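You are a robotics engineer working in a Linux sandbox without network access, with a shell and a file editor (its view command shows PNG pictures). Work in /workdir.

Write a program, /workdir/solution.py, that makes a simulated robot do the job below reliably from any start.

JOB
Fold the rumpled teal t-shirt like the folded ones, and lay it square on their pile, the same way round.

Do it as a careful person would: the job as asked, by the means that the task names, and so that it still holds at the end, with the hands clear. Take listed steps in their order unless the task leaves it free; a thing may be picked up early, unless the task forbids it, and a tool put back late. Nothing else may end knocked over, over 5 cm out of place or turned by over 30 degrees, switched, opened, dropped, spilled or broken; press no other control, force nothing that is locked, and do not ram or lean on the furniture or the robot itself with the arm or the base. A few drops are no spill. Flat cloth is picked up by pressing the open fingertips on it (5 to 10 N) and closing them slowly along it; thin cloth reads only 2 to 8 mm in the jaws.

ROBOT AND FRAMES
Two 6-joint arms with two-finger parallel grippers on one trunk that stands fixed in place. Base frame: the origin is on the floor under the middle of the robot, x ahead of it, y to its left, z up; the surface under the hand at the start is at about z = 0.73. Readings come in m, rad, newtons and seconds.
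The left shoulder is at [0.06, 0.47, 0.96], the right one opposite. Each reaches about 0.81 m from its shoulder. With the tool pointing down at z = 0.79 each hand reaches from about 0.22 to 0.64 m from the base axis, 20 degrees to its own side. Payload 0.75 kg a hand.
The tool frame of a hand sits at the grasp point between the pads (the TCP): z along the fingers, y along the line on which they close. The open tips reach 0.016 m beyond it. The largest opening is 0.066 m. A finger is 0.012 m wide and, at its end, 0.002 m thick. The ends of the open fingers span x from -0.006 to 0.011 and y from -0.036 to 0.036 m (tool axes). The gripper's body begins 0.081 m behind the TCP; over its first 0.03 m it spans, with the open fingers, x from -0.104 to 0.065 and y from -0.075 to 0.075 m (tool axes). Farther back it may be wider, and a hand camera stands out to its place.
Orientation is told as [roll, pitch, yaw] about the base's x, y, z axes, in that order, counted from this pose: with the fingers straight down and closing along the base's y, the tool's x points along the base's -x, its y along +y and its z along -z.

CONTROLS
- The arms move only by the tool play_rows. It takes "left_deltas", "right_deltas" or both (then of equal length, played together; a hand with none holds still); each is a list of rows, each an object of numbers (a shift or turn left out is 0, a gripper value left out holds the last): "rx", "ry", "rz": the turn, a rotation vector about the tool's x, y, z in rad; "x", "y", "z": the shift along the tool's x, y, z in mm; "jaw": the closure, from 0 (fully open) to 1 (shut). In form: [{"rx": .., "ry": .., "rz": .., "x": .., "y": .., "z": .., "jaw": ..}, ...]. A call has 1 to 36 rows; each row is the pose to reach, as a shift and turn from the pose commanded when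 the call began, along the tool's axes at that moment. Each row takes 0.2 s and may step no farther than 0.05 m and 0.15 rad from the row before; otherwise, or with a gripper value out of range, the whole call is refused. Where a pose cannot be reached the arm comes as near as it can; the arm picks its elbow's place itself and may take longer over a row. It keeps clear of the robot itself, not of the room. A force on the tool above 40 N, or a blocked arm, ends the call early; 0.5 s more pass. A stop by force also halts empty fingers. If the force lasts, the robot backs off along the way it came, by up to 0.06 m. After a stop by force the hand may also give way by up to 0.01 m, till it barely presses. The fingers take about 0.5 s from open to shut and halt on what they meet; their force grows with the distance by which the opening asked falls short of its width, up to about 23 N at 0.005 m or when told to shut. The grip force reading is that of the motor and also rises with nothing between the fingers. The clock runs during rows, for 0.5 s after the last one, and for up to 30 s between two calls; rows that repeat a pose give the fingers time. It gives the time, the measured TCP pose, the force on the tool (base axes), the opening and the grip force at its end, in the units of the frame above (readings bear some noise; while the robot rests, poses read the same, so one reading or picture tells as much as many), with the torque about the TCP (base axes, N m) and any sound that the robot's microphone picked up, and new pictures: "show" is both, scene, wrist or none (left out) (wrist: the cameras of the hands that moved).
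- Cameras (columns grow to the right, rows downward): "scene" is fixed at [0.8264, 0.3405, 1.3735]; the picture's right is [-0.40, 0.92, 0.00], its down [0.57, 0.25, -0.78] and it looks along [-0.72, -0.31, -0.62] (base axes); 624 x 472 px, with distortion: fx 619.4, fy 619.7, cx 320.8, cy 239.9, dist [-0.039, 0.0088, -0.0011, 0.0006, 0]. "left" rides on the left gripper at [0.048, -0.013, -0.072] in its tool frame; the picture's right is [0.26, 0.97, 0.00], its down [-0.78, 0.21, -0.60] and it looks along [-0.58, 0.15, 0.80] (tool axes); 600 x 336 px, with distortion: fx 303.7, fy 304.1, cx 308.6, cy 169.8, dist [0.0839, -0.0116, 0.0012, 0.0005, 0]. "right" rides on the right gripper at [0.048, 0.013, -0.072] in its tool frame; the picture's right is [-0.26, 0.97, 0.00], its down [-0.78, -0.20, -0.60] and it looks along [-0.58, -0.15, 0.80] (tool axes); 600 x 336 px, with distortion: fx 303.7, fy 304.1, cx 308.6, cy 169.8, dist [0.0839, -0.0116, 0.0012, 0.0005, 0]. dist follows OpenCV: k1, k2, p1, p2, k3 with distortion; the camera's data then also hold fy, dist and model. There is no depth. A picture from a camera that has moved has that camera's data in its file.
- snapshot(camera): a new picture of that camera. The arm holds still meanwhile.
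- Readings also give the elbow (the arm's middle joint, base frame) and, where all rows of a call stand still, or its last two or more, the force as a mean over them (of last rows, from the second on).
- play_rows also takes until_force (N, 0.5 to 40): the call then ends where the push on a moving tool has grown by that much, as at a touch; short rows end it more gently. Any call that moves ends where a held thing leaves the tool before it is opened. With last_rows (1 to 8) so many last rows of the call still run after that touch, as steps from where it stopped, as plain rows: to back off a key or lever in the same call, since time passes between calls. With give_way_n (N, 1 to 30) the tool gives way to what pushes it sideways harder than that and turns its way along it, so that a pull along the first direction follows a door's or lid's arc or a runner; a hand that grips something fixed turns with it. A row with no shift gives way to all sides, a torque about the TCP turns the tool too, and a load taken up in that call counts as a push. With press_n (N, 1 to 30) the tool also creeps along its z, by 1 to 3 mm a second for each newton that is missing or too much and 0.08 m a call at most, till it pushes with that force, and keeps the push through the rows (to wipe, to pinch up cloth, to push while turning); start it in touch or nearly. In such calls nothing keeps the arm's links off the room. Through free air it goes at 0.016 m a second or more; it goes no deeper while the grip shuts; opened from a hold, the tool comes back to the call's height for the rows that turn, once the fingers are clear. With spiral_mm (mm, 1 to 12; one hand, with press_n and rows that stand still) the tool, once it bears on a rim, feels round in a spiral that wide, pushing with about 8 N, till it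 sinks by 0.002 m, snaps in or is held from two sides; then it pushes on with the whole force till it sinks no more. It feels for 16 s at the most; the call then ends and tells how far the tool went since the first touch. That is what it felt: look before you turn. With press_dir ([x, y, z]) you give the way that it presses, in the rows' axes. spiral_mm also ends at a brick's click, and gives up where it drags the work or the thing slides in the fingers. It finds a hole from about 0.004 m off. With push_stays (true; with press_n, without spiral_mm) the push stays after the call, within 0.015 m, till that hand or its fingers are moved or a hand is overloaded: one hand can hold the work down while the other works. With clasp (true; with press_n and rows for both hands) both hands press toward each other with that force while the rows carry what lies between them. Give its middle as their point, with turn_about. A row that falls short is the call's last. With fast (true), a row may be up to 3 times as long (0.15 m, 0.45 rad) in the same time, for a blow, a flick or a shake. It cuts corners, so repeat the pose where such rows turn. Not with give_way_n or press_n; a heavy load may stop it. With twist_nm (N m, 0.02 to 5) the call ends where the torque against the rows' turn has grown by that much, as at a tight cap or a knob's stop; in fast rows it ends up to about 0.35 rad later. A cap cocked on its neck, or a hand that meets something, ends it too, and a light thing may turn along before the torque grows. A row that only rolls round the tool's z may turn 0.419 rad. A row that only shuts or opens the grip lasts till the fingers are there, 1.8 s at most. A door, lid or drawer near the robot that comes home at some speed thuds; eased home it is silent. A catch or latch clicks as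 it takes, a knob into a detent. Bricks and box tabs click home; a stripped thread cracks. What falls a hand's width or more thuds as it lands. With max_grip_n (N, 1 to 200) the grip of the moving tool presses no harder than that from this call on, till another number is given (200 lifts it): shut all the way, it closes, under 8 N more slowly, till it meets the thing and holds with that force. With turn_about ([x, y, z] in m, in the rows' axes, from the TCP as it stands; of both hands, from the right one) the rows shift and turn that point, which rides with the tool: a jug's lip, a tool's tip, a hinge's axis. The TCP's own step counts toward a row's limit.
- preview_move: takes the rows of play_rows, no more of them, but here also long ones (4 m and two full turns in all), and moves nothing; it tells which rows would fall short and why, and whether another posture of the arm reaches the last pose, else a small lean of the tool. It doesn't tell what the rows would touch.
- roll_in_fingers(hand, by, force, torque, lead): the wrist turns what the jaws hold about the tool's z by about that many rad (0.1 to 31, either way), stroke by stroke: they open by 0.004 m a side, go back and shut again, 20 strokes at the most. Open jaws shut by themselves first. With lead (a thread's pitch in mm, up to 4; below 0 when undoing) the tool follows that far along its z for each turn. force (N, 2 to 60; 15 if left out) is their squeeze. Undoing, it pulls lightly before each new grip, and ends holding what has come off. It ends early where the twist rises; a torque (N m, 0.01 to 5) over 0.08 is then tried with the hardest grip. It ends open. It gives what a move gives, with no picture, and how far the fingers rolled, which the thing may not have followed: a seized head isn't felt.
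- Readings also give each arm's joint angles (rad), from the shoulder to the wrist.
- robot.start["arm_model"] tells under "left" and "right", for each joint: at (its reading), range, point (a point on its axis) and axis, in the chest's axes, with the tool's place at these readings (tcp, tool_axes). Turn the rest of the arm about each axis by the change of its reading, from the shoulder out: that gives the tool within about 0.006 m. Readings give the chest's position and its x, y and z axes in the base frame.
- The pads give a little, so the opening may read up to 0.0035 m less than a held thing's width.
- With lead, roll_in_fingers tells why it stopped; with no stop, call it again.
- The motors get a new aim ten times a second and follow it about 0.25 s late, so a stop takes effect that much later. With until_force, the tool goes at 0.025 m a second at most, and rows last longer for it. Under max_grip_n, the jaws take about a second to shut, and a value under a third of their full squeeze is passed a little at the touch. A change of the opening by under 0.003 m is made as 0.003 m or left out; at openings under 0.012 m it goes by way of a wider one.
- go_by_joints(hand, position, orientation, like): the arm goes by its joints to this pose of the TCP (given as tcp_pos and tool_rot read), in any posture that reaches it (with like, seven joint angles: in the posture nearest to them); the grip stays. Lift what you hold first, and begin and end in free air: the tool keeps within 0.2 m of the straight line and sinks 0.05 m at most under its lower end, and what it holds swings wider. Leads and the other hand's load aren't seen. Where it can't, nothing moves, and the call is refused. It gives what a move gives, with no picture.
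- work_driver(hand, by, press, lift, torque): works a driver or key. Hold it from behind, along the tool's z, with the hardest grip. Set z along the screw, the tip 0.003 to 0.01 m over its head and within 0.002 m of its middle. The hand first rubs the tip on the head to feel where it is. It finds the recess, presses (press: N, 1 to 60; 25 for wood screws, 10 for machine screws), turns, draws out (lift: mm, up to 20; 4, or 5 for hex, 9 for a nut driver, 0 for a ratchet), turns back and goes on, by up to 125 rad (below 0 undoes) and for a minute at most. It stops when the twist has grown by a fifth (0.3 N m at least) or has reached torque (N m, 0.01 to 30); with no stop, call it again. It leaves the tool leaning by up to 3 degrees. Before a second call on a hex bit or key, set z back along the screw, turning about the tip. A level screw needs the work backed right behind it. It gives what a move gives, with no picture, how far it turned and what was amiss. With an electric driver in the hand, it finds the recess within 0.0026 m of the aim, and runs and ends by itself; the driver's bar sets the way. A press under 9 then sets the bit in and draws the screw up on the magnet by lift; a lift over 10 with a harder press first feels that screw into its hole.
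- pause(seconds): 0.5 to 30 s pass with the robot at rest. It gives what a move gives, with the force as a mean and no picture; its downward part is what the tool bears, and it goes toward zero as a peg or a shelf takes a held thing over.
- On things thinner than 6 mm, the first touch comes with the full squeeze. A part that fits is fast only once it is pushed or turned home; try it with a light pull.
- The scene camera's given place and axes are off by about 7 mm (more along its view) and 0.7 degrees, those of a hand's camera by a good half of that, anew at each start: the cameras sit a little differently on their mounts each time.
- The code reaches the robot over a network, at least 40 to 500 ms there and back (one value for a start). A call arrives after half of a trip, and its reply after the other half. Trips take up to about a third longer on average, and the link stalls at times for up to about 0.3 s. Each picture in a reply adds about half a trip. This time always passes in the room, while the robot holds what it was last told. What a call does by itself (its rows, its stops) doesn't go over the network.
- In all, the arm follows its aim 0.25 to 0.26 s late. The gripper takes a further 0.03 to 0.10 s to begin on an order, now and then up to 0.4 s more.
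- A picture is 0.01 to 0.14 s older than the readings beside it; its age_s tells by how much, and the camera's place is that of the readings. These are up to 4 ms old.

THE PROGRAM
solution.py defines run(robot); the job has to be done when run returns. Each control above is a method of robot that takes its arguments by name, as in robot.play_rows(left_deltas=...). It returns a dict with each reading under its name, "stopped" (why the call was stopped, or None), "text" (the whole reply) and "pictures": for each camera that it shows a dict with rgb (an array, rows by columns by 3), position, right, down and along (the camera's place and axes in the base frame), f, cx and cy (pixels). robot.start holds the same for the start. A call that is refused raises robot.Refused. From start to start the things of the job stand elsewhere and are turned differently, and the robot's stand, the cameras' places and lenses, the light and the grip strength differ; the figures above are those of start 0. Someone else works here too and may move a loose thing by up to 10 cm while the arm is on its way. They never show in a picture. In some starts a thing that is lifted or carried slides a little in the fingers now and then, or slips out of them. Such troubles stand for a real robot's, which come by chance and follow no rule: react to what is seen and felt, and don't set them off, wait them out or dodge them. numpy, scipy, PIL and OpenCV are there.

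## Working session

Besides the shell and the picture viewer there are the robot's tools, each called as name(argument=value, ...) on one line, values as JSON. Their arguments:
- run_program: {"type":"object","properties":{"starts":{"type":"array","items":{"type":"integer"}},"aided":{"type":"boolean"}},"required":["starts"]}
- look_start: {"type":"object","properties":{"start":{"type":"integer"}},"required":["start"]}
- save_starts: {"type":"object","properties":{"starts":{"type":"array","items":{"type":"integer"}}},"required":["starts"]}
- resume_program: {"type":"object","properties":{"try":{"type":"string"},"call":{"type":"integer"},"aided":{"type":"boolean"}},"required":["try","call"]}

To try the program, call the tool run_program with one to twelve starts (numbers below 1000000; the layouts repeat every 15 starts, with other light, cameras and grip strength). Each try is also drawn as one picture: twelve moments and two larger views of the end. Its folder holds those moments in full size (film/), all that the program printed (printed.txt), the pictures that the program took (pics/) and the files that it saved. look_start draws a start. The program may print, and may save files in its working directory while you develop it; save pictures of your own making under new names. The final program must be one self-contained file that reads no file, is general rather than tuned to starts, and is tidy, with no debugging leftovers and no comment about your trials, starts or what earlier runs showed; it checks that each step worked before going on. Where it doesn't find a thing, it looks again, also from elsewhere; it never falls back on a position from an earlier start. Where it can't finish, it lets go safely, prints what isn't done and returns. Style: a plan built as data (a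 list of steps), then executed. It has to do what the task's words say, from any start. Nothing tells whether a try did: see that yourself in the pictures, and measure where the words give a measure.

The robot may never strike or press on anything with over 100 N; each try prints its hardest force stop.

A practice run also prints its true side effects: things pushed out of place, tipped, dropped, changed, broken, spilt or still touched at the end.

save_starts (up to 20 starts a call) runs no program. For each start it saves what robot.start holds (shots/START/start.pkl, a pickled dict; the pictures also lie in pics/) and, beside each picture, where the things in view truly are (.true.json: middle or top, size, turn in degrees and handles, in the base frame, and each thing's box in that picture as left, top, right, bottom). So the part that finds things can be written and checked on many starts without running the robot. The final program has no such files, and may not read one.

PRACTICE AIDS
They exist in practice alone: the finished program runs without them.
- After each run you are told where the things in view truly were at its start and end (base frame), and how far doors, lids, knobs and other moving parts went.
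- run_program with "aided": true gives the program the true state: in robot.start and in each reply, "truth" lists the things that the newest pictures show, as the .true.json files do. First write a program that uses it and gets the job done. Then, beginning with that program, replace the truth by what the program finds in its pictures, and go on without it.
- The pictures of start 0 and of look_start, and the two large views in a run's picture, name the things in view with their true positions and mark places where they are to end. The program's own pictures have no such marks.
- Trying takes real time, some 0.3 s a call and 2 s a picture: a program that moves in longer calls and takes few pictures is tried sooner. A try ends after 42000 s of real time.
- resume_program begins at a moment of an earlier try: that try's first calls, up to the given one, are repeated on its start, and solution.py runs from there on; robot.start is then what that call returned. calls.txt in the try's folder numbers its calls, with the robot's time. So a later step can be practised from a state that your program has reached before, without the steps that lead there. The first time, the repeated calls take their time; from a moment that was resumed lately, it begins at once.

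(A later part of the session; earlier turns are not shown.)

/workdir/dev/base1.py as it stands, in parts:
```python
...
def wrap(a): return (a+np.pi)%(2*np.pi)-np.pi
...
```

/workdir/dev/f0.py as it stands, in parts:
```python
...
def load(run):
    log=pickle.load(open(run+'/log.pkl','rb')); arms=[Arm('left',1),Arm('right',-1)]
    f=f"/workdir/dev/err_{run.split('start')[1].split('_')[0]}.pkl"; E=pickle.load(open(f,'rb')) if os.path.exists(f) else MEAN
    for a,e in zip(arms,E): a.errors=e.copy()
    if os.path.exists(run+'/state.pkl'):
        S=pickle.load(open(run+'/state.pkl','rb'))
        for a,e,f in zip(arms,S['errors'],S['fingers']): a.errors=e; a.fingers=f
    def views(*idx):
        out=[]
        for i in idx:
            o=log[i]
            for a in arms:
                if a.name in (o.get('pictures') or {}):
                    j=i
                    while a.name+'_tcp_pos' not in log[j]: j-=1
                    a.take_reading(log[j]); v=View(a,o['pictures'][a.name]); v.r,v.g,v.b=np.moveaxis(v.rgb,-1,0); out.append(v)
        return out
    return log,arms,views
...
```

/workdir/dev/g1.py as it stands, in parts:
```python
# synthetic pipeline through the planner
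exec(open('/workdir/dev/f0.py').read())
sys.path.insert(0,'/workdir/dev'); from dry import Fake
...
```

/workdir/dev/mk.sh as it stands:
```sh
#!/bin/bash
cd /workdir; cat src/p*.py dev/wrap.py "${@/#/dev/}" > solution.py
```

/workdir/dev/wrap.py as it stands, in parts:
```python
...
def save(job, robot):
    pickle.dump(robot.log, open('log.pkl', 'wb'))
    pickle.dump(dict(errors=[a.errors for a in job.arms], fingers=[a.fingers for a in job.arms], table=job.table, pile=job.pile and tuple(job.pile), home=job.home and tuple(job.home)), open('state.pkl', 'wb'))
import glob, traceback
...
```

```bash
cd /workdir; cat src/p4_plan.py
```

```text
# ---------------------------------------------------------------- choosing poses

# Postures for looking, the same for both hands but mirrored: x, y, z, yaw, pitch, roll.
OVERVIEWS = [(0.48, 0.14, 1.15, 0.6, -0.6, -0.6), (0.4, 0.3, 1.2, 0.4, -0.4, -0.4), (0.28, 0.29, 1.2, 0.7, -0.7, -0.3)]
SURVEY = [(0.3, 0.27, 1.15, 1.8, -0.8, -0.5), (0.53, 0.24, 1.05, 1.8, -0.8, 0.5), (0.38, 0.15, 1.25, 0.8, -0.5, -0.6),
          *OVERVIEWS, (0.41, 0.13, 0.98, -0.5, -0.4, -0.6), (0.5, 0.2, 0.98, -1.0, -0.3, 0.5),
          (0.57, 0.25, 0.98, -2.3, -0.1, 0.4), (0.54, 0.13, 0.98, -2.7, -0.2, 0.3), (0.54, 0.29, 0.98, -2.6, 0.1, 0.0),
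          (0.37, 0.13, 1.25, -2.7, -0.9, 0.5), (0.29, 0.22, 1.15, 2.4, -0.8, -0.6)]


def posture(arm, x, y, z, yaw, pitch, roll):
    return Pose(np.array([x, y * arm.side, z]), tool_axes(yaw * arm.side, pitch, roll * arm.side))


def vantage(sample, points, z, earlier):
    """A pose from which the camera of a sample view sees these points whole, sharply and from a new side."""
    arm, random = sample.arm, np.random.default_rng(len(earlier))
    yaw, pitch, roll, distance, across, down = random.uniform(
        (-np.pi, -1.0, -0.7, 0.25, -0.25, -0.25), (np.pi, 0.6, 0.7, 0.6, 0.25, 0.05), (30000, 6)).T
    axes = tool_axes(yaw, pitch, roll)
    camera = axes @ sample.mount.axes
    sight = np.einsum("nij,nj->ni", camera, at(across + 1j * down, 1.0))
    origin = at(points.mean(), z) - distance[:, None] * sight
    position = origin - axes @ sample.mount.position
    free = np.pad(~arm.fingers[1:-1, 1:-1], 1).astype(np.uint8)
    margin = cv2.remap(cv2.distanceTransform(free, cv2.DIST_L2, 3),
                       sample.pixels_of((at(points, z) - origin[:, None]) @ camera), None, cv2.INTER_NEAREST)
    slant = flat(sight) / -sight[:, 2]
    cost = (arm.strain(position, axes, 0.88) + excess((0.97 - position[:, 2]) / 0.02) + excess((position[:, 0] - 0.72) / 0.03)
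            + excess(-position[:, 1] * arm.side / 0.03) + excess((18 - margin) / 6).sum(1)
            + 5 * distance + np.abs(slant) ** 2 + 0.03 * ((arm.solve(position, axes)[0] - arm.angles) ** 2).sum(1))
    for view in earlier:
        ray = at(points.mean(), z) - view.camera().position
        cost += 4 * np.exp(-np.abs(slant - flat(ray) / -ray[2]) ** 2 / 0.4 ** 2)
    return Pose(position[cost.argmin()], axes[cost.argmin()])


# Fingertips with cloth between them: their middle and height, the line from the right hand to the left,
# how far apart they are, and how far the fingers had best lean ahead, square to that line.
Hold = namedtuple("Hold", "middle z line span lean", defaults=(0.0, 0.0))


def tip_of(arm, hold):
    return at(hold.middle + arm.side * hold.line * hold.span / 2, hold.z)


def pinches(first, second, z=TABLE_Z):
    """The two ways of taking a pair of points, one with each hand."""
    return [Hold((first + second) / 2, z, sign * unit(first - second), np.abs(first - second)) for sign in (1, -1)]


class Leans:
    """Attitudes that a hand may take on a line of cloth, and how awkward it is to pinch in each.

    The fingers close across the line, and in the pinch their tips are level. `care` tells how much twisting
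    the cloth matters, `stride` how far a joint may turn from one hold to the next.
    """

    def __init__(self, yaws, pitches, rolls, care, stride):
        self.care, self.stride = care, stride
        yaw, pitch, roll = (part.ravel() for part in np.meshgrid(yaws, pitches, rolls))
        self.axes = tool_axes(yaw, pitch, roll)
        self.ahead = np.arctan2(-self.axes[:, 1, 2], -self.axes[:, 2, 2])
        self.awkward = care * yaw ** 2 + pitch ** 2 + excess((np.abs(pitch) - 0.6) / 0.1)
        self.pinching = np.flatnonzero(np.isclose(roll, 0) & (np.abs(pitch) < 0.8) & (care * yaw ** 2 < 2.5))


def fan(most, count):
    return np.linspace(-most, most, count)


ROUGH = Leans([0.0], fan(0.9, 13), fan(1.4, 9), 6, 3.0)
WRY = Leans(fan(0.6, 5), fan(0.75, 11), [0.0], 6, 3.0)
FINE = Leans(fan(0.9, 13), fan(0.9, 13), fan(1.5, 21), 6, 1.2)
LOOSE = Leans(fan(1.5, 13), fan(0.9, 13), fan(1.5, 11), 0.4, 1.5)
ALOFT = Leans(fan(0.3, 3), fan(0.75, 7), fan(1.2, 9), 6, 3.0)


def crowding(arm, hold, axes):
    """Grows from 0 as the gripper's body nears the plane halfway to the other hand."""
    span = np.asarray(hold.span)[..., None]
    inward = -arm.side * flat(gripper_body(-FINGERTIP * axes[..., 2], axes)) / np.asarray(hold.line)[..., None, None]
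    return (span > 0) * excess((inward.real.max(-1) + 0.014 - span / 2) / 0.005)


def route(arm, holds, leans, pile):
    """How hard it is to pinch at the first hold and go through the others, and the hand's axes at each.

    The fields of the holds may be arrays, to weigh many moves at once.
    """
    totals, attitudes, pinching = [], [], leans.pinching
    twist = leans.care * (1 - leans.axes[pinching, 0] @ leans.axes[:, 0].T)
    for facing in (1, -1):
        total, chosen, angles = 0, [], []
        for hold in holds:
            axes = ((tool_axes(np.angle(facing * hold.line)) @ FINGERS_DOWN)[..., None, :, :]
                    @ (leans.axes if chosen else leans.axes[pinching]))
            tip = tip_of(arm, hold)[..., None, :]
            cost = 3 * arm.strain(tip - FINGERTIP * axes[..., 2], axes, pile=pile) + 3 * crowding(arm, hold, axes)
            if chosen:
                cost = (cost + 0.25 * (facing * leans.ahead - np.asarray(hold.lean)[..., None]) ** 2)[..., None, :] + twist
                axes = np.take_along_axis(axes, cost.argmin(-1)[..., None, None], -3)
                total = total + cost.min(-1)
            else:
                total = cost + leans.awkward[pinching]
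            chosen.append(axes)
            angles.append(arm.solve(tip - FINGERTIP * axes[..., 2], axes)[0])
        totals.append(total + 10 * excess(np.abs(np.diff(angles, axis=0)) - leans.stride).sum((0, -1)))
        attitudes.append(np.stack(chosen, -3))
    totals, attitudes = np.concatenate(totals, -1), np.concatenate(attitudes, -4)
    return totals.min(-1), np.take_along_axis(attitudes, totals.argmin(-1)[..., None, None, None, None], -4)[..., 0, :, :, :]


def crossing(hold):
    """Grows from 0 as the hands cross over."""
    return excess((-hold.line.imag - 0.2) / 0.15)


def effort(arms, holds, leans=ROUGH, pile=None):
    """A rough measure of how hard these moves are."""
    return sum(route(arm, holds, leans, pile)[0] for arm in arms) + (len(arms) > 1) * crossing(holds[0])


def stretch(arms, holds):
    """A still rougher measure: it grows from 0 as the holds get too far from the shoulders."""
    return sum(excess((np.linalg.norm(tip_of(arm, hold) - arm.shoulder, axis=-1) - 0.72) / 0.03) for hold in holds for arm in arms)


def gap(poses):
    """The least distance between the middle lines of the two arms."""
    lines = []
    for arm, pose in poses.items():
        joints = arm.links(arm.solve(*pose)[0])[0]
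        lines.append(np.r_[np.linspace(joints[2], joints[4], 7), np.linspace(joints[4], pose.position, 5)])
    return np.linalg.norm(lines[0][:, None] - lines[1], axis=-1).min() if len(lines) > 1 else np.inf


# How hard a move is, the poses of the hands at each hold, the number of the hold at which the cloth hangs before
# it is laid down, and what else speaks against the move.
Move = namedtuple("Move", "effort holds poses hang drawback", defaults=(0, 0.0))


def cheapest(moves):
    return min(moves, key=lambda move: move.effort + move.drawback)


def plan_move(arms, lift, lay, leans=FINE, pile=None):
    holds = lift + lay
    cost, poses = 0, [{} for _ in holds]
    for arm in arms:
        own, attitudes = route(arm, holds, leans, pile)
        for hold, axes, stop in zip(holds, attitudes, poses):
            stop[arm] = Pose(tip_of(arm, hold) - FINGERTIP * axes[:, 2], axes)
        cost += own
    return Move(cost + sum(excess((0.135 - gap(stop)) / 0.01) for stop in poses), holds, poses, len(lift))


def swing_between(first, last):
    """The angle from one line of the hands to another, the way round that does not cross the arms."""
    return np.angle(last / 1j) - np.angle(first / 1j)


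def lifting(pinch, hang, clear):
    """Holds that take the cloth from the pinch straight up by `clear` and then round to where it hangs."""
    swing = swing_between(pinch.line, hang.line)
    count = max(3, int(np.ceil(abs(swing) / 0.45)))
    return [pinch] + [Hold(pinch.middle + share * (hang.middle - pinch.middle),
                           pinch.z + max(np.sqrt(share) * (hang.z - pinch.z), clear), pinch.line * np.exp(1j * share * swing),
                           pinch.span + share * (hang.span - pinch.span), share * hang.lean)
                      for share in np.arange(count) / count]


# How cloth is laid down by dragging it: the span of the hands; their way, as distance still to go and
# height; the outline that the cloth will have, as distance behind the hands + i * place along their line;
# and how far it is first lifted straight up.
Drape = namedtuple("Drape", "span way outline clear", defaults=(0.06,))


def drape_holds(drape, middle, line, trail, floor=TABLE_Z):
    return [Hold(middle - 1j * line * trail * behind, floor + height, line, drape.span, 0.5 * trail)
            for behind, height in drape.way]


def cramp(room, points):
    """Grows from 0 as cloth at these points nears the bounds of the room."""
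    margin = ROOM_GRID.sample(room, points)
    return (excess((0.015 - margin) / 0.012) + 0.15 * excess(1 - margin / 0.06)).sum(0)


def plan_drape(arms, room, pinch, drape, trail, afterwards, leans=FINE):
    """The best move that takes the cloth at the pinch and lays it down again within the room.

    The cloth comes to lie ahead of the hands' line if `trail` is 1 and behind it if -1. `afterwards` tells how
    hard the next step would be, given a function that places points of the drape's outline on the table.
    """
    middles = ROOM_GRID.points[::5, ::5][room[::5, ::5] > 0]
    middles, lines = (part.ravel() for part in np.meshgrid(middles, 1j * np.exp(1j * np.radians(np.arange(-96, 97, 8)))))

    def place(local, part=slice(None)):
        return middles[part] + lines[part] * (local.imag - 1j * trail * local.real)

    cost = cramp(room, place(drape.outline[:, None])) + 0.3 * swing_between(pinch.line, lines) ** 2
    far = stretch(arms, drape_holds(drape, middles, lines, trail))
    best = np.argsort(cost + far)[:4000]
    middles, lines, cost, far = middles[best], lines[best], cost[best], far[best]
    cost = cost + np.concatenate([afterwards(partial(place, part=slice(k, k + 500))) for k in range(0, len(cost), 500)])
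    best = np.argsort(cost + far)[:500]
    middles, lines, cost = middles[best], lines[best], cost[best]
    holds = drape_holds(drape, middles, lines, trail)
    rough = cost + effort(arms, [holds[-1] if leans is LOOSE else pinch._replace(line=pinch.line + 0 * lines)] + holds,
                          ROUGH)
    moves = []
    for k in np.argsort(rough)[:8]:
        holds = drape_holds(drape, middles[k], lines[k], trail)
        moves.append(plan_move(arms, lifting(pinch, holds[0], drape.clear), holds, leans)._replace(drawback=cost[k]))
    return cheapest(moves)


# The board is dragged outward by a fingertip on its rim, where a slip does no harm, and pushed inward by its edge.
# For each: how far from its middle line and how high it is touched, the run-up, the downward force and the way per row.
Touch = namedtuple("Touch", "line z run_up force step")
DRAG, PUSH = Touch(BOARD_WIDTH / 2 - 0.014, BOARD_Z, 0.0, 12, 0.028), Touch(BOARD_WIDTH / 2 + 0.002, TABLE_Z, 0.011, 5, 0.016)
# How far toward an end it may be touched, and how far from square to its edge it may be pushed.
RIM_REACH, PUSH_CONE = 0.1, 0.55
# The way over which the board swings into line behind a fingertip, and how far from its middle its friction acts.
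SLEW, GYRATION = 0.31, 0.155
# A finger on the rim leans away from the shirts by at least this slope; tilted too far, its tip has no hold.
RIM_LEAN, MOST_TILT = 0.38, 0.68


def slid(board, spot, way):
    """Where the board comes to lie when a spot of it, counted from its middle, is dragged along a straight way."""
    bearing = np.angle(spot / way)
    slant = np.exp(1j * (2 * np.arctan(np.tan(bearing / 2) * np.exp(-np.abs(way) / SLEW)) - bearing))
    return board._replace(middle=board.middle + spot * (1 - slant) + way, collar=board.collar * slant)


def slide_length(board, goal, side):
    """About how far the board has to be slid, by the rim on one side, to come to a goal; turning it may take a detour."""
    slant = np.angle(goal.collar / board.collar)
    shift = (goal.middle - board.middle) / (board.collar * np.exp(0.5j * slant))
    twist = GYRATION ** 2 * slant + side * shift.real * BOARD_WIDTH / 2
    return np.hypot(shift.real, np.maximum(np.abs(shift.imag), np.abs(twist) / RIM_REACH))


def rim_attitudes(inwards, count):
    """Attitudes for the shut fingers at the rim, the shirts lying toward `inwards`; how awkward each is, and the
    way up from there. The fingers had best turn their flat side to the shirts."""
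    axes = tool_axes(*(part.ravel() for part in np.meshgrid(
        np.linspace(-np.pi, np.pi, 2 * count - 2, endpoint=False), fan(MOST_TILT, count), fan(MOST_TILT, count))))
    lean = (flat(axes[..., 2]) / inwards[:, None]).real.min(0) / -axes[:, 2, 2]
    axes = axes[(lean > RIM_LEAN) & (-axes[:, 2, 2] > np.cos(MOST_TILT))]
    return axes, 12 * (1 + axes[:, 2, 2]) + 6 * (flat(axes[..., 0]) / inwards[0]).real ** 2, 0.11 * UP - 0.06 * axes[..., 2]


class RimReach:
    """Maps of how hard it is for each hand to touch the rim, one for each way that the shirts may lie from there."""

    GRID, WAYS = Grid(0.17 - 0.65j, 0.9 + 0.25j, 0.03), 18

    def __init__(self, arms):
        self.maps = np.zeros((len(arms), self.WAYS + 1, *self.GRID.shape))
        for k, inward in enumerate(np.exp(1j * np.linspace(-np.pi, np.pi, self.WAYS + 1))):
            axes, awkward, lift = rim_attitudes(np.array([inward]), 7)
            down = at(self.GRID.points, BOARD_Z)[..., None, :] - FINGERTIP * axes[..., 2]
            for own, arm in zip(self.maps, arms):
                own[k] = np.sqrt((3 * arm.strain(down, axes) + arm.strain(down + lift, axes) + awkward / 2).min(-1))

    def effort(self, points, inwards):
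        """How hard it is for the better hand to go from one point of the rim to another."""
        index = (points - self.GRID.low) / self.GRID.cell
        where = np.broadcast_arrays((np.angle(inwards) / np.pi + 1) * self.WAYS / 2, index.real, index.imag)
        return np.min([(map_coordinates(own, where, order=1, mode="nearest") ** 2).sum(0) for own in self.maps], 0)


# Where the fingertip is set down and where it ends, how it touches, and where the board then lies.
Slide = namedtuple("Slide", "points touch board")


def first_slide(reach, board, goal, gain, side, hindrance):
    """Search for the fewest straight slides that bring the board close to a goal.

    Returns the first of them, or None if the board is close enough. Getting there is worth at least `gain` slides.
    `hindrance` tells what speaks against places of the board and of the fingertip.
    """
    def distance(boards):
        return (np.abs(boards.middle - goal.middle) / 0.012) ** 2 + (np.angle(boards.collar / goal.collar) / 0.13) ** 2

    def miss(boards):
        return distance(boards) * max(1, gain / (distance(board) + 0.5))

    places, lengths, bearings = (part.ravel() for part in np.meshgrid(
        fan(RIM_REACH, 7), np.linspace(0.02, 0.16, 9), np.r_[fan(PUSH_CONE, 11), np.pi + fan(1.65, 25)]))
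    pushed, ways = bearings < 1, -1j * side * lengths * np.exp(1j * bearings)
    spots, run_ups = places + 1j * side * np.where(pushed, PUSH.line, DRAG.line), np.where(pushed, PUSH.run_up, DRAG.run_up)
    boards, costs, best, slides, firsts = some(board, [0]), np.zeros(1), (miss(board) - 1, None), None, None
    for _ in range(8):
        before, action = np.divmod(np.arange(len(costs) * len(ways)), len(ways))
        starts = some(boards, before)
        spot, way = starts.collar * spots[action], starts.collar * ways[action]
        ends = slid(starts, spot, way)
        points = starts.middle + spot + np.array([-run_ups[action] * unit(way), way + 0.012 * unit(way)])
        inwards = -1j * side * np.array([starts.collar, ends.collar])
        to_go = slide_length(ends, goal, side)
        costs = (costs[before] + 0.5 + 4 * to_go + 0.4 * reach.effort(points, inwards) + hindrance(ends, points)
                 + pushed[action] * excess((np.abs(np.angle(way / inwards[1])) - PUSH_CONE) / 0.12))
        slides, firsts = (slides, firsts[before]) if slides else ((points, ends), action)
        totals = costs + miss(ends)
        if totals.min() < best[0]:
            best = (totals.min(), firsts[totals.argmin()])
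        order = np.argsort(costs + 12 * to_go)
        cells = np.round(ends.middle[order] / 0.025) + 100 * np.round(np.angle(ends.collar[order]) / 0.1)
        kept = order[np.sort(np.unique(cells, return_index=True)[1])[:40]]
        boards, costs, firsts = some(ends, kept), costs[kept], firsts[kept]
        if costs.min() > best[0]:
            break
    first = best[1]
    return None if first is None else Slide(slides[0][:, first], PUSH if pushed[first] else DRAG, some(slides[1], first))


def poking(arm, points, z, inwards):
    """A move in one attitude: down with the shut fingers on one point of the rim, along to another, and up again."""
    axes, awkward, lift = rim_attitudes(inwards, 19)
    ends = np.array([(-0.006, 0.0, FINGERTIP), (0.011, 0.0, FINGERTIP)]) @ np.swapaxes(axes, -1, -2)
    end = np.take_along_axis(ends, ends[..., 2].argmin(-1)[:, None, None], 1)[:, 0]
    way = at(np.linspace(*points, 4), z)[:, None] - end
    pressed = way[[0, -1]] - 0.02 * UP
    way = np.r_[way[:1] + lift, way, way[-1:] + lift]
    angles = arm.solve(way, axes)[0]
    cost = (arm.strain(way, axes).sum(0) + arm.strain(pressed, axes, 0.0).sum(0) + awkward
            + 0.02 * ((angles[0] - arm.angles) ** 2).sum(1) + 10 * excess(np.abs(np.diff(angles, axis=0)) - 1).sum((0, 2)))
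    best = cost.argmin()
    return Move(cost[best], points, [{arm: Pose(position, axes[best])} for position in way[[0, 1, -2, -1], best]])
```

```bash
cd /workdir; cat src/p3_find.py
```

```text
# ---------------------------------------------------------------- finding things

ROOM_GRID = Grid(0.05 - 0.9j, 1.2 + 0.7j, 0.004)
CLOTH_GRID = Grid(0.08 - 0.7j, 1.0 + 0.6j, 0.002)
CLOTH_Z = TABLE_Z + 0.005

# The small t-shirt as it lies flat.
HEM_WIDTH, SHIRT_LENGTH, NECK_TO_PRINT, NECK_DEPTH, SHOULDER_DROP = 0.318, 0.43, 0.146, 0.052, 0.02

# The board under the pile.
BOARD_WIDTH, BOARD_LENGTH, BOARD_Z = 0.21, 0.25, TABLE_Z + 0.008

# A folded shirt, or the board under it: its middle, the direction of its collar, its size and the height of its top.
Folded = namedtuple("Folded", "middle collar width length top")


def some(folded, index):
    """Picks from a Folded that holds many places at once."""
    return folded._replace(middle=np.ravel(folded.middle)[index], collar=np.ravel(folded.collar)[index])


def carried(folded, before, after):
    """Where one thing comes to lie when it moves along with another."""
    slant = after.collar / before.collar
    return folded._replace(middle=after.middle + slant * (folded.middle - before.middle), collar=slant * folded.collar)


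def corners_of(folded):
    return folded.middle + folded.collar * (np.array([1, 1, -1, -1]) * folded.length
                                            + np.array([1j, -1j, -1j, 1j]) * folded.width) / 2


def beyond(folded, points):
    """How far these points lie outside a folded shirt's box."""
    local = (points - folded.middle) / folded.collar
    return np.maximum(np.abs(local.real) - folded.length / 2, np.abs(local.imag) - folded.width / 2)


def mosaic(views, grid, z, *kinds):
    """Blend of the views' layers on a plane, the nearest and steepest counting most; and the views per cell."""
    total, weights, count = 0, 0, 0
    for view in views:
        seen, *layers = view.chart(grid, z, *(getattr(view, kind) for kind in kinds))
        weight = seen * (0.002 / view.footprint(grid.points)) ** 3
        total, weights, count = total + weight * np.array(layers), weights + weight, count + seen
    return (*(total / (weights + 1e-9)), count)


def find_table(views):
    """How far each cell of ROOM_GRID lies inside the table's edge.

    The table is where the views' grain agrees, and the wood of the same colour that adjoins it.
    """
    textures = np.array([grain(view)[0] for view in views])
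    pairs = np.abs(textures).sum(0) ** 2 - (textures ** 2).sum(0)
    agreement = blur(textures.sum(0) ** 2 - (textures ** 2).sum(0), 6) / (blur(pairs, 6) + 1)
    sure = morph(GRAIN_GRID.sample(np.pad(agreement[2:-2, 2:-2], 2), ROOM_GRID.points) > 0.65, cv2.MORPH_OPEN, 6)
    sure = filled(outline_of(morph(sure, cv2.MORPH_ERODE, 3)), ROOM_GRID.shape)
    if sure.sum() * ROOM_GRID.cell ** 2 < 0.06:
        return None
    wood, blueness, count = mosaic(views, ROOM_GRID, TABLE_Z, "wood", "blueness")
    alike = (wood > 0.7) & (count >= 2) & (blueness < np.median(blueness[sure & (wood > 0.7)]) + 0.11)
    _, patches = cv2.connectedComponents(morph(alike | sure, cv2.MORPH_OPEN, 6).astype(np.uint8))
    hull = cv2.convexHull(outline_of(patches == np.bincount(patches[sure]).argmax()))
    box = filled(cv2.boxPoints(cv2.minAreaRect(hull)).round().astype(np.int32)[:, None], ROOM_GRID.shape)
    return ROOM_GRID.depth(filled(hull, ROOM_GRID.shape) | morph(box, cv2.MORPH_OPEN, 28))


def far_edges(table):
    """The edges of the table that face away from the robot."""
    corners = ROOM_GRID.place_of(cv2.boxPoints(cv2.minAreaRect(outline_of(table > 0)))[:, None])
    middles = (corners + np.roll(corners, 1)) / 2
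    return [Wall(point, outward) for point, outward in zip(middles, unit(middles - corners.mean())) if outward.real > 0.3]


def spot_pile(views, table):
    """Roughly where the pile's top shirt lies."""
    orange, _ = mosaic(views, ROOM_GRID, TABLE_Z + 0.04, "orange")
    contour = outline_of(morph((orange > 0.5) & (table > -0.08), cv2.MORPH_OPEN, 6))
    if contour is None or cv2.contourArea(contour) * ROOM_GRID.cell ** 2 < 0.01:
        return None
    return ROOM_GRID.points[filled(contour, ROOM_GRID.shape)].mean()


def evenly(points):
    """An outline anticlockwise, smoothed, with a point every 2 mm."""
    if np.sum(points.conj() * np.roll(points, -1)).imag < 0:
        points = points[::-1]
    points = sum(np.roll(points, k) for k in (-1, 0, 1)) / 3
    arc = np.r_[0, np.cumsum(np.abs(np.roll(points, -1) - points))]
    return np.interp(np.arange(0, arc[-1], 0.002), arc, np.r_[points, points[:1]])


def fit_rectangle(points):
    """Middle, long direction, width and length of the box that most of an outline follows."""
    ways = np.exp(1j * np.radians(np.arange(0, 180, 0.5)))
    local = points * ways.conj()[:, None]
    low, high = (np.percentile([local.real, local.imag], share, axis=2) for share in (8, 92))
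    size = high - low
    off = np.minimum(np.abs([local.real, local.imag] - low[..., None]), np.abs([local.real, local.imag] - high[..., None]))
    best = np.argmin(np.where(size[0] >= size[1], np.minimum(off.min(0) ** 2, 0.008 ** 2).sum(1), np.inf))
    return complex(*(low + high)[:, best] / 2) * ways[best], ways[best], size[1, best], size[0, best]


def find_pile(views, near, collar=None):
    """The pile's top shirt, from views that see it from different sides; `collar` is its rough way, if known."""
    grid = Grid(near - 0.22 - 0.22j, near + 0.22 + 0.22j, 0.002)

    def agreement(z):
        charts = [view.chart(grid, z, view.orange) for view in views]
        count, hits = sum(seen for seen, _ in charts), sum(seen * orange for seen, orange in charts)
        return ((hits > count - 0.5) & (count >= 2)).sum() / (((hits > 0.5) & (count >= 2)).sum() + 1)

    z = max(TABLE_Z + np.arange(0.01, 0.12, 0.004), key=agreement)
    orange, shade, count = mosaic(views, grid, z, "orange", "shade")
    mask = morph(orange > 0.6, cv2.MORPH_OPEN, 2)
    contour = outline_of(mask)
    if contour is None or len(contour) < 200 or (grid.sample(count, grid.place_of(contour)) < 1).mean() > 0.03:
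        return None
    outline = evenly(grid.place_of(contour))
    middle, way, width, length = fit_rectangle(outline)
    inside = morph(mask, cv2.MORPH_ERODE, 3)
    lines = np.abs(blur(shade, 0.8) - blur(shade, 2.5))
    local = (grid.points - middle) / way
    ends = [lines[inside & (np.abs(local.imag) < 0.06) & (np.abs(sign * local.real - length / 2 + 0.035) < 0.03)].mean()
            for sign in (1, -1)]
    if not (0.12 < width < length < 0.3 and (collar or max(ends) > 1.3 * min(ends))):
        return None
    way *= np.sign((way / collar).real if collar else ends[0] - ends[1])
    along = ((outline - middle) / way).real
    return Folded(middle + way * (along.max() - length / 2) / 2, way, width, along.max() + length / 2, z + 0.011)


def find_board(views, pile):
    """The board under a pile, by the edges of its paler wood; None unless a side and an end show."""
    grid = Grid(pile.middle - 0.24 - 0.24j, pile.middle + 0.24 + 0.24j, 0.002)
    rises, count = 0, 0
    for view in views:
        seen, pale, cloth = view.chart(grid, BOARD_Z, view.shade + view.blueness, view.orange | view.teal)
        bare = morph(seen & (cloth < 0.5), cv2.MORPH_ERODE, 1)
        down, across = np.gradient(blur(pale, 0.8))
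        rises, count = rises + bare * (down + 1j * across) / np.hypot(np.hypot(down, across), 0.04), count + bare
    rises = rises / (count + 0.5)
    corners = corners_of(Folded(0, 1, BOARD_WIDTH, BOARD_LENGTH, BOARD_Z))
    edges, inwards = np.linspace(corners, np.roll(corners, 1), 32)[1:-1], 1j * unit(np.roll(corners, 1) - corners)
    middles = Grid(pile.middle - 0.056 - 0.056j, pile.middle + 0.056 + 0.056j, 0.002).points.ravel()
    fits = []
    for collar in pile.collar * np.exp(1j * np.radians(np.arange(-20, 21))):
        support = (grid.sample(rises, middles[:, None, None] + collar * edges) / (collar * inwards)).real.mean(1)
        best = np.argmax(support.sum(1))
        fits.append((support[best], Folded(middles[best], collar, BOARD_WIDTH, BOARD_LENGTH, BOARD_Z)))
    support, board = max(fits, key=lambda fit: fit[0].sum())
    return board if min(support[::2].max(), support[1::2].max()) > 0.2 else None


class Cloth:
    """The teal shirt as it lies: its outline, and the print if that shows."""

    def __init__(self, views, z=CLOTH_Z):
        grid, self.z = CLOTH_GRID, z
        teal, yellow, shade, count = mosaic(views, grid, z, "teal", "yellow", "shade")
        body = morph(teal > 0.7, cv2.MORPH_OPEN, 1)
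        emblem = (yellow > 0.5) & morph(body, cv2.MORPH_CLOSE, 22)
        contour = outline_of(morph(body | emblem | (teal + yellow > 0.7) & morph(emblem, cv2.MORPH_DILATE, 2),
                                   cv2.MORPH_CLOSE, 1))
        self.mask = filled(contour, grid.shape)
        self.area = self.mask.sum() * grid.cell ** 2
        self.whole = self.area > 0.008 and (count[morph(self.mask, cv2.MORPH_DILATE, 3)] == 0).sum() < 25
        if self.area == 0:
            return
        self.middle = grid.points[self.mask].mean()
        self.depth = grid.depth(self.mask)
        self.outline = evenly(grid.place_of(contour))
        self.plain = plain = morph(self.mask & ~morph(emblem, cv2.MORPH_DILATE, 2), cv2.MORPH_ERODE, 2)
        self.creases = plain * (blur(shade * plain, 3) / (blur(plain, 3) + 1e-3)
                                - blur(shade * plain, 0.7) / (blur(plain, 0.7) + 1e-3))
        disc = morph(emblem & self.mask, cv2.MORPH_OPEN, 8)
        self.emblem = grid.points[disc].mean() if disc.sum() * grid.cell ** 2 > 0.0012 else None

    def inside(self, points):
        return CLOTH_GRID.sample(self.depth, points)

    def has_moved(self, views):
        """Whether these views show bare table where the cloth lay."""
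        wood, yellow, _ = mosaic(views, CLOTH_GRID, self.z, "wood", "yellow")
        return morph((wood > 0.8) & (yellow < 0.2) & (self.depth > 0.01) & self.plain, cv2.MORPH_OPEN, 3).sum() > 80

    def tips(self, inset):
        """Two points just inside the ends of the cloth's longest extent."""
        spans = np.abs(self.outline[:, None] - self.outline)
        cells = CLOTH_GRID.points[self.mask]
        return [tip + inset * unit(cells[np.abs(cells - tip) < 0.04].mean() - tip)
                for tip in self.outline[list(np.unravel_index(spans.argmax(), spans.shape))]]

    def corners(self, span=15):
        """Indices of the outline's outward corners, and the angles it turns by there."""
        line = self.outline
        bend = np.angle((np.roll(line, -span) - line) / (line - np.roll(line, span)))
        peak = np.max([np.roll(bend, k) for k in range(-span // 2, span // 2 + 1)], 0)
        found = np.flatnonzero((bend == peak) & (bend > 0.7))
        return found, bend[found]

    def hem(self):
        """The stretch of the outline, corner to corner, that is the hem; None if it does not show."""
        line, best = self.outline, (1.0, None)
        corners, _ = self.corners()
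        for first in corners:
            for last in corners:
                edge = np.roll(line, -first)[:(last - first) % len(line) + 1]
                chord = edge[-1] - edge[0]
                if not -0.045 < abs(chord) - HEM_WIDTH < 0.03:
                    continue
                way = unit(chord)
                bow = np.abs(((edge - edge[0]) / way).imag).max()
                behind = edge[0] + chord * np.linspace(0.1, 0.9, 17)[:, None] + 1j * way * np.linspace(0.025, 0.12, 8)
                sides = [np.roll(line, -index)[step * 25] - line[index] for index, step in ((first, -1), (last, 1))]
                skew = max(abs(np.angle(side / (1j * way))) for side in sides)
                stitches = CLOTH_GRID.sample(self.creases, edge[10:-10, None] + 1j * way * np.arange(0.012, 0.03, 0.001))
                doubt = (((abs(chord) - HEM_WIDTH) / 0.06) ** 2 + (bow / 0.04) ** 2 + (skew / 0.9) ** 2
                         + 5 * (self.inside(behind) < 0).mean() + 0.5 * (stitches.mean(0).max() < 0.008))
                if doubt < best[0]:
                    best = (doubt, edge)
        return best[1]

    def reach(self, points, way, limit=0.4):
        """How far the cloth goes on from each of these points in one direction."""
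        steps = np.arange(0, limit, 0.001)
        outside = self.inside(np.asarray(points)[..., None] + np.asarray(way)[..., None] * steps) < 0
        return np.where(outside.any(-1), steps[outside.argmax(-1)], limit)

    def ends(self, way, offset, inset):
        """The points just inside the ends of a halved shirt, on a line beside its print, at which it has all layers."""
        start, depth = self.emblem + 1j * way * offset, self.reach(self.emblem, -way)
        below, above = self.reach(start, np.array([-way, way]))
        below = np.clip(below, depth - 0.01, depth + 0.01)
        above = min(above, NECK_TO_PRINT - SHOULDER_DROP, SHIRT_LENGTH + 0.01 - NECK_TO_PRINT - depth - below)
        return start + way * np.array([inset - below, above - inset])

    def folded(self, collar):
        """The shirt's box where it lies folded with the print on top and the collar roughly this way, else None."""
        middle, way, width, length = fit_rectangle(self.outline)
        if self.emblem is None or length > 0.3 or self.area < 0.8 * width * length:
            return None
        way = max((way * 1j ** k for k in range(4)), key=lambda way: ((middle - self.emblem + 0.06 * collar) / way).real)
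        local = (self.outline - middle) / way
        crest, neck = np.percentile(local.real, 8), local.real[np.abs(local.imag) < 0.07].max()
        right, left = np.percentile(local.imag, (8, 92))
        return Folded(middle + way * complex(crest + neck, right + left) / 2, way, left - right, neck - crest, self.z)

    def neck(self, way):
        """The middle of the neck opening, from the collar's seam that curves roughly this way from the print."""
        rise, aside, tilt, curve = (part.ravel() for part in np.meshgrid(
            np.arange(-0.024, 0.017, 0.002), np.arange(-0.05, 0.0505, 0.002), np.linspace(-0.36, 0.36, 7), (13, 17, 21)))
        across, axis = np.linspace(-0.046, 0.046, 31)[:, None], way * np.exp(1j * tilt)
        lowest = self.emblem + way * (NECK_TO_PRINT - NECK_DEPTH + rise + 1j * aside)
        seam = np.clip(CLOTH_GRID.sample(self.creases, lowest + axis * (curve * across ** 2 + 1j * across)), -0.03, 0.06)
        best = np.argmax(seam.mean(0) - 3 * aside ** 2 - 0.03 * tilt ** 2)
        return lowest[best] + way * self.reach(lowest[best] + 1j * way * np.linspace(-0.065, 0.065, 27), way, 0.075).max()

    def front(self, length):
        """The shirt's frame where it lies face up, spread out and about so long, else None."""
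        if self.emblem is None:
            return None
        ways = np.exp(1j * np.radians(np.arange(0, 360, 2.0)))[:, None]
        starts = self.emblem + 1j * ways * np.linspace(-0.05, 0.05, 11)
        above, below = self.reach(starts, ways), self.reach(starts, -ways)
        misfit = np.abs(above - NECK_TO_PRINT).mean(1) + np.abs(below - length + NECK_TO_PRINT).mean(1) + 3 * below.std(1)
        if misfit.min() > 0.08:
            return None
        front = Front(self, self.neck(ways[misfit.argmin(), 0]), ways[misfit.argmin(), 0])
        return front if -0.04 < front.length - length < 0.03 and min(map(front.half_width, (1, -1))) > 0.125 else None


class Front:
    """A shirt lying face up, whole or halved. Its frame has the lower edge at 0, x toward the neck and y to the left."""

    def __init__(self, cloth, neck, way):
        across = np.linspace(-0.11, 0.11, 23)
        for _ in range(3):
            depths = NECK_TO_PRINT + cloth.reach(neck + way * (1j * across - NECK_TO_PRINT), -way)
            slant, self.length = np.polyfit(across, depths, 1)
            way = way * unit(1 + 1j * slant)
        self.cloth, self.neck, self.way, self.bow = cloth, neck, way, np.abs(depths - self.length).max()

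    def place(self, local):
        return self.neck + self.way * (local - self.length)

    def half_width(self, side):
        """How far one side lies from the neck's line, just below the sleeve."""
        rows = self.length - np.linspace(0.185, 0.21, 6)
        return np.median(self.cloth.reach(self.place(np.maximum(rows, 0.02)), side * 1j * self.way))
```

```bash
cd /workdir; python - <<'E'
import re
s=open('dev/wrap.py').read()
s=s.replace("""    pickle.dump(robot.log, open('log.pkl', 'wb'))
""","""    os.makedirs('log', exist_ok=True)
    for k, o in enumerate(robot.log):
        if not os.path.exists(f'log/{k:04d}.pkl'):
            pickle.dump(o, open(f'log/{k:04d}.pkl', 'wb')); o.pop('pictures', None) if k else None
""")
open('dev/wrap.py','w').write(s)
s=open('dev/f0.py').read()
s=s.replace("log=pickle.load(open(run+'/log.pkl','rb'));","log=pickle.load(open(run+'/log.pkl','rb')) if os.path.exists(run+'/log.pkl') else [pickle.load(open(f,'rb')) for f in sorted(glob.glob(run+'/log/*.pkl'))];")
open('dev/f0.py','w').write(s)
E
cat src/p1_arm.py | sed -n 150,280p; df -h /workdir | tail -1; du -sh runs
```

```text
                         np.arctan2(hand[..., 2, 1], -hand[..., 2, 0])], -1), distance

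    def strain(self, position, axes, floor=TABLE_Z, pile=None):
        """Grows from 0 as a pose nears the arm's limits or the gripper nears the floor, the pile, the stand or a wall."""
        angles, distance = self.solve(position, axes)
        body = gripper_body(position, axes)
        if pile:
            floor = np.where(beyond(pile, flat(body).T).T < 0.02, pile.top - 0.005, floor)
        off_stand = np.minimum(np.maximum(body[..., 0] - STAND_FRONT, body[..., 2] - STAND_TOP).min(-1),
                               np.maximum(position[..., 0] - STAND_FRONT - 0.01, position[..., 2] - STAND_TOP))
        berth = np.interp(body[..., 2], (0.97, 1.0, 1.15, 1.25), (0.065, 0.0, 0.0, -0.3))
        walls = sum(excess((berth + wall.beyond(flat(body))).max(-1) / 0.012) for wall in self.walls)
        return (walls + excess((distance - WRIST_REACH) / 0.015) + excess((np.abs(angles[..., 0]) - 1.6) / 0.2)
                + excess((angles[..., 1] - 1.12) / 0.07)
                + excess((angles[..., 2] - 2.9) / 0.12) + excess((np.abs(angles[..., 3]) - 2.0) / 0.4)
                + excess((angles[..., 4] - 2.0) / 0.12) + excess((0.45 - angles[..., 4]) / 0.2)
                + excess((np.abs(angles[..., 5]) - 2.8) / 0.15)
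                + excess((floor + 0.03 - body[..., 2]).max(-1) / 0.012) + excess((0.037 - off_stand) / 0.01))

    def error_slope(self, angles, point):
        """How each of the errors shifts and turns something that rides on the hand at this point."""
        points, hinges, tool = self.links(angles)
        eye, zero = np.eye(3), np.zeros((3, 3))
        tilt = np.cross(eye[:2], point - at(0.4, TABLE_Z)).T
        return np.block([[np.cross(hinges, point - points).T, eye, tilt, tool.axes, zero],
                         [hinges.T, zero, eye[:, :2], zero, tool.axes]])

    def corrected(self, pose, angles, sign):
        twist = sign * self.error_slope(angles, pose.position)[:, :ARM_ERRORS] @ self.errors[:ARM_ERRORS]
        return Pose(pose.position + twist[:3], turn(twist[3:]) @ pose.axes)

    def pose(self):
        """Where the tool truly is."""
        return self.corrected(self.read, self.angles, 1)

    def aim(self, pose):
        """The pose to command so that the tool truly comes to this one, as far as the arm is long enough."""
        position, axes = self.corrected(pose, self.solve(*pose)[0], -1)
        wrist = position + self.trim - HAND * axes[:, 2] - self.shoulder
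        return Pose(position + self.trim - wrist * max(1 - FULL_STRETCH / np.linalg.norm(wrist), 0.0), axes)


# ---------------------------------------------------------------- motion

ROW_SHIFT, ROW_TURN, ROWS_PER_CALL, FAST_PACE = 0.045, 0.135, 36, 3

# Where the hands go next ({arm: Pose}), how wide they open on the way, and in how many rows at least.
Way = namedtuple("Way", "poses opening rows", defaults=(None, 1))


def rows_needed(first, second):
    return max(np.linalg.norm(second.position - first.position) / ROW_SHIFT,
               np.linalg.norm(turn_between(first.axes, second.axes)) / ROW_TURN)


def straight(arm, start, end, share):
    return Pose(start.position + share * (end.position - start.position),
                start.axes @ turn(share * turn_between(start.axes, end.axes)))


def by_joints(arm, start, end, share):
    """Between two poses in free air; the hand does not dip on the way."""
    first, last = arm.solve(*start)[0], arm.solve(*end)[0]
    position, axes = arm.links(first + share * (last - first))[2]
    lowest = min(start.position[2] + share * (end.position[2] - start.position[2]), 1.0)
    return Pose(position + max(lowest - position[2], 0.0) * UP, axes)


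class Body:
    """Moves both arms through true poses and keeps their readings."""

    def __init__(self, robot):
        self.robot = robot
        self.arms = self.left, self.right = Arm("left", 1), Arm("right", -1)
        self.reply = robot.start
        for arm in self.arms:
            arm.take_reading(robot.start)
            arm.stay()

    def move(self, *ways, between=straight, show=None, **options):
        """Go through the ways; returns why the robot stopped early, or None."""
        arms = [arm for arm in self.arms if any(arm in way.poses for way in ways)]
        paths = {arm: [(arm.goal, arm.opening)] for arm in arms}
        pace = FAST_PACE if options.get("fast") else 1
        for way in ways:
            ends = {arm: (paths[arm][-1][0], way.poses.get(arm) or paths[arm][-1][0]) for arm in arms}
            samples = [[between(arm, *ends[arm], k / 8) for k in range(9)] for arm in arms]
            count = max(way.rows, int(np.ceil(8 / pace * max(rows_needed(*pair) for poses in samples
                                                             for pair in zip(poses, poses[1:])))))
            for arm in arms:
                before = paths[arm][-1][1]
                after = way.opening if way.opening is not None and arm in way.poses else before
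                paths[arm] += [(between(arm, *ends[arm], k / count), before + (after - before) * k / count)
                               for k in range(1, count + 1)]
        return self.play({arm: path[1:] for arm, path in paths.items()}, pace, show, **options)

    def play(self, paths, pace, show, **options):
        length = len(next(iter(paths.values())))
        for first in range(0, length, ROWS_PER_CALL):
            call = dict(options)
            if show and first + ROWS_PER_CALL >= length:
                call["show"] = show
            for arm, path in paths.items():
                call[f"{arm.name}_deltas"] = self.rows(arm, path[first:first + ROWS_PER_CALL], pace)
            self.reply = self.robot.play_rows(**call)
            for arm in self.arms:
                arm.take_reading(self.reply)
            short = [arm for arm in paths if any(key.startswith(f"{arm.name} hand out") for key in self.reply)]
            behind = max(np.linalg.norm(arm.read.position - arm.command.position) for arm in paths) > 0.04
            stopped = self.reply["stopped"] or ("a hand fell short" if short and behind else None)
            for arm in paths if stopped else short:
                arm.stay()
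            if stopped:
                return stopped
        return None

    @staticmethod
    def rows(arm, path, pace):
        origin, rows = arm.command, []
        for arm.goal, arm.opening in path:
            aim = arm.aim(arm.goal)
            arm.command = straight(arm, arm.command, aim, 1 / max(rows_needed(arm.command, aim) / (1.08 * pace), 1))
            numbers = [*1000 * origin.axes.T @ (arm.command.position - origin.position),
                       *turn_between(origin.axes, arm.command.axes), np.clip(1 - arm.opening / JAW_SPAN, 0, 1)]
            rows.append(dict(zip(("x", "y", "z", "rx", "ry", "rz", "jaw"), map(float, numbers))))
        return rows

    def views(self):
        """The hand cameras' pictures of the last reply."""
        pictures = self.reply.get("pictures") or {}
        return [View(arm, pictures[arm.name]) for arm in self.arms if arm.name in pictures]
/dev/vda        252G  3.3G   78G   4% /
1.7G	runs
```

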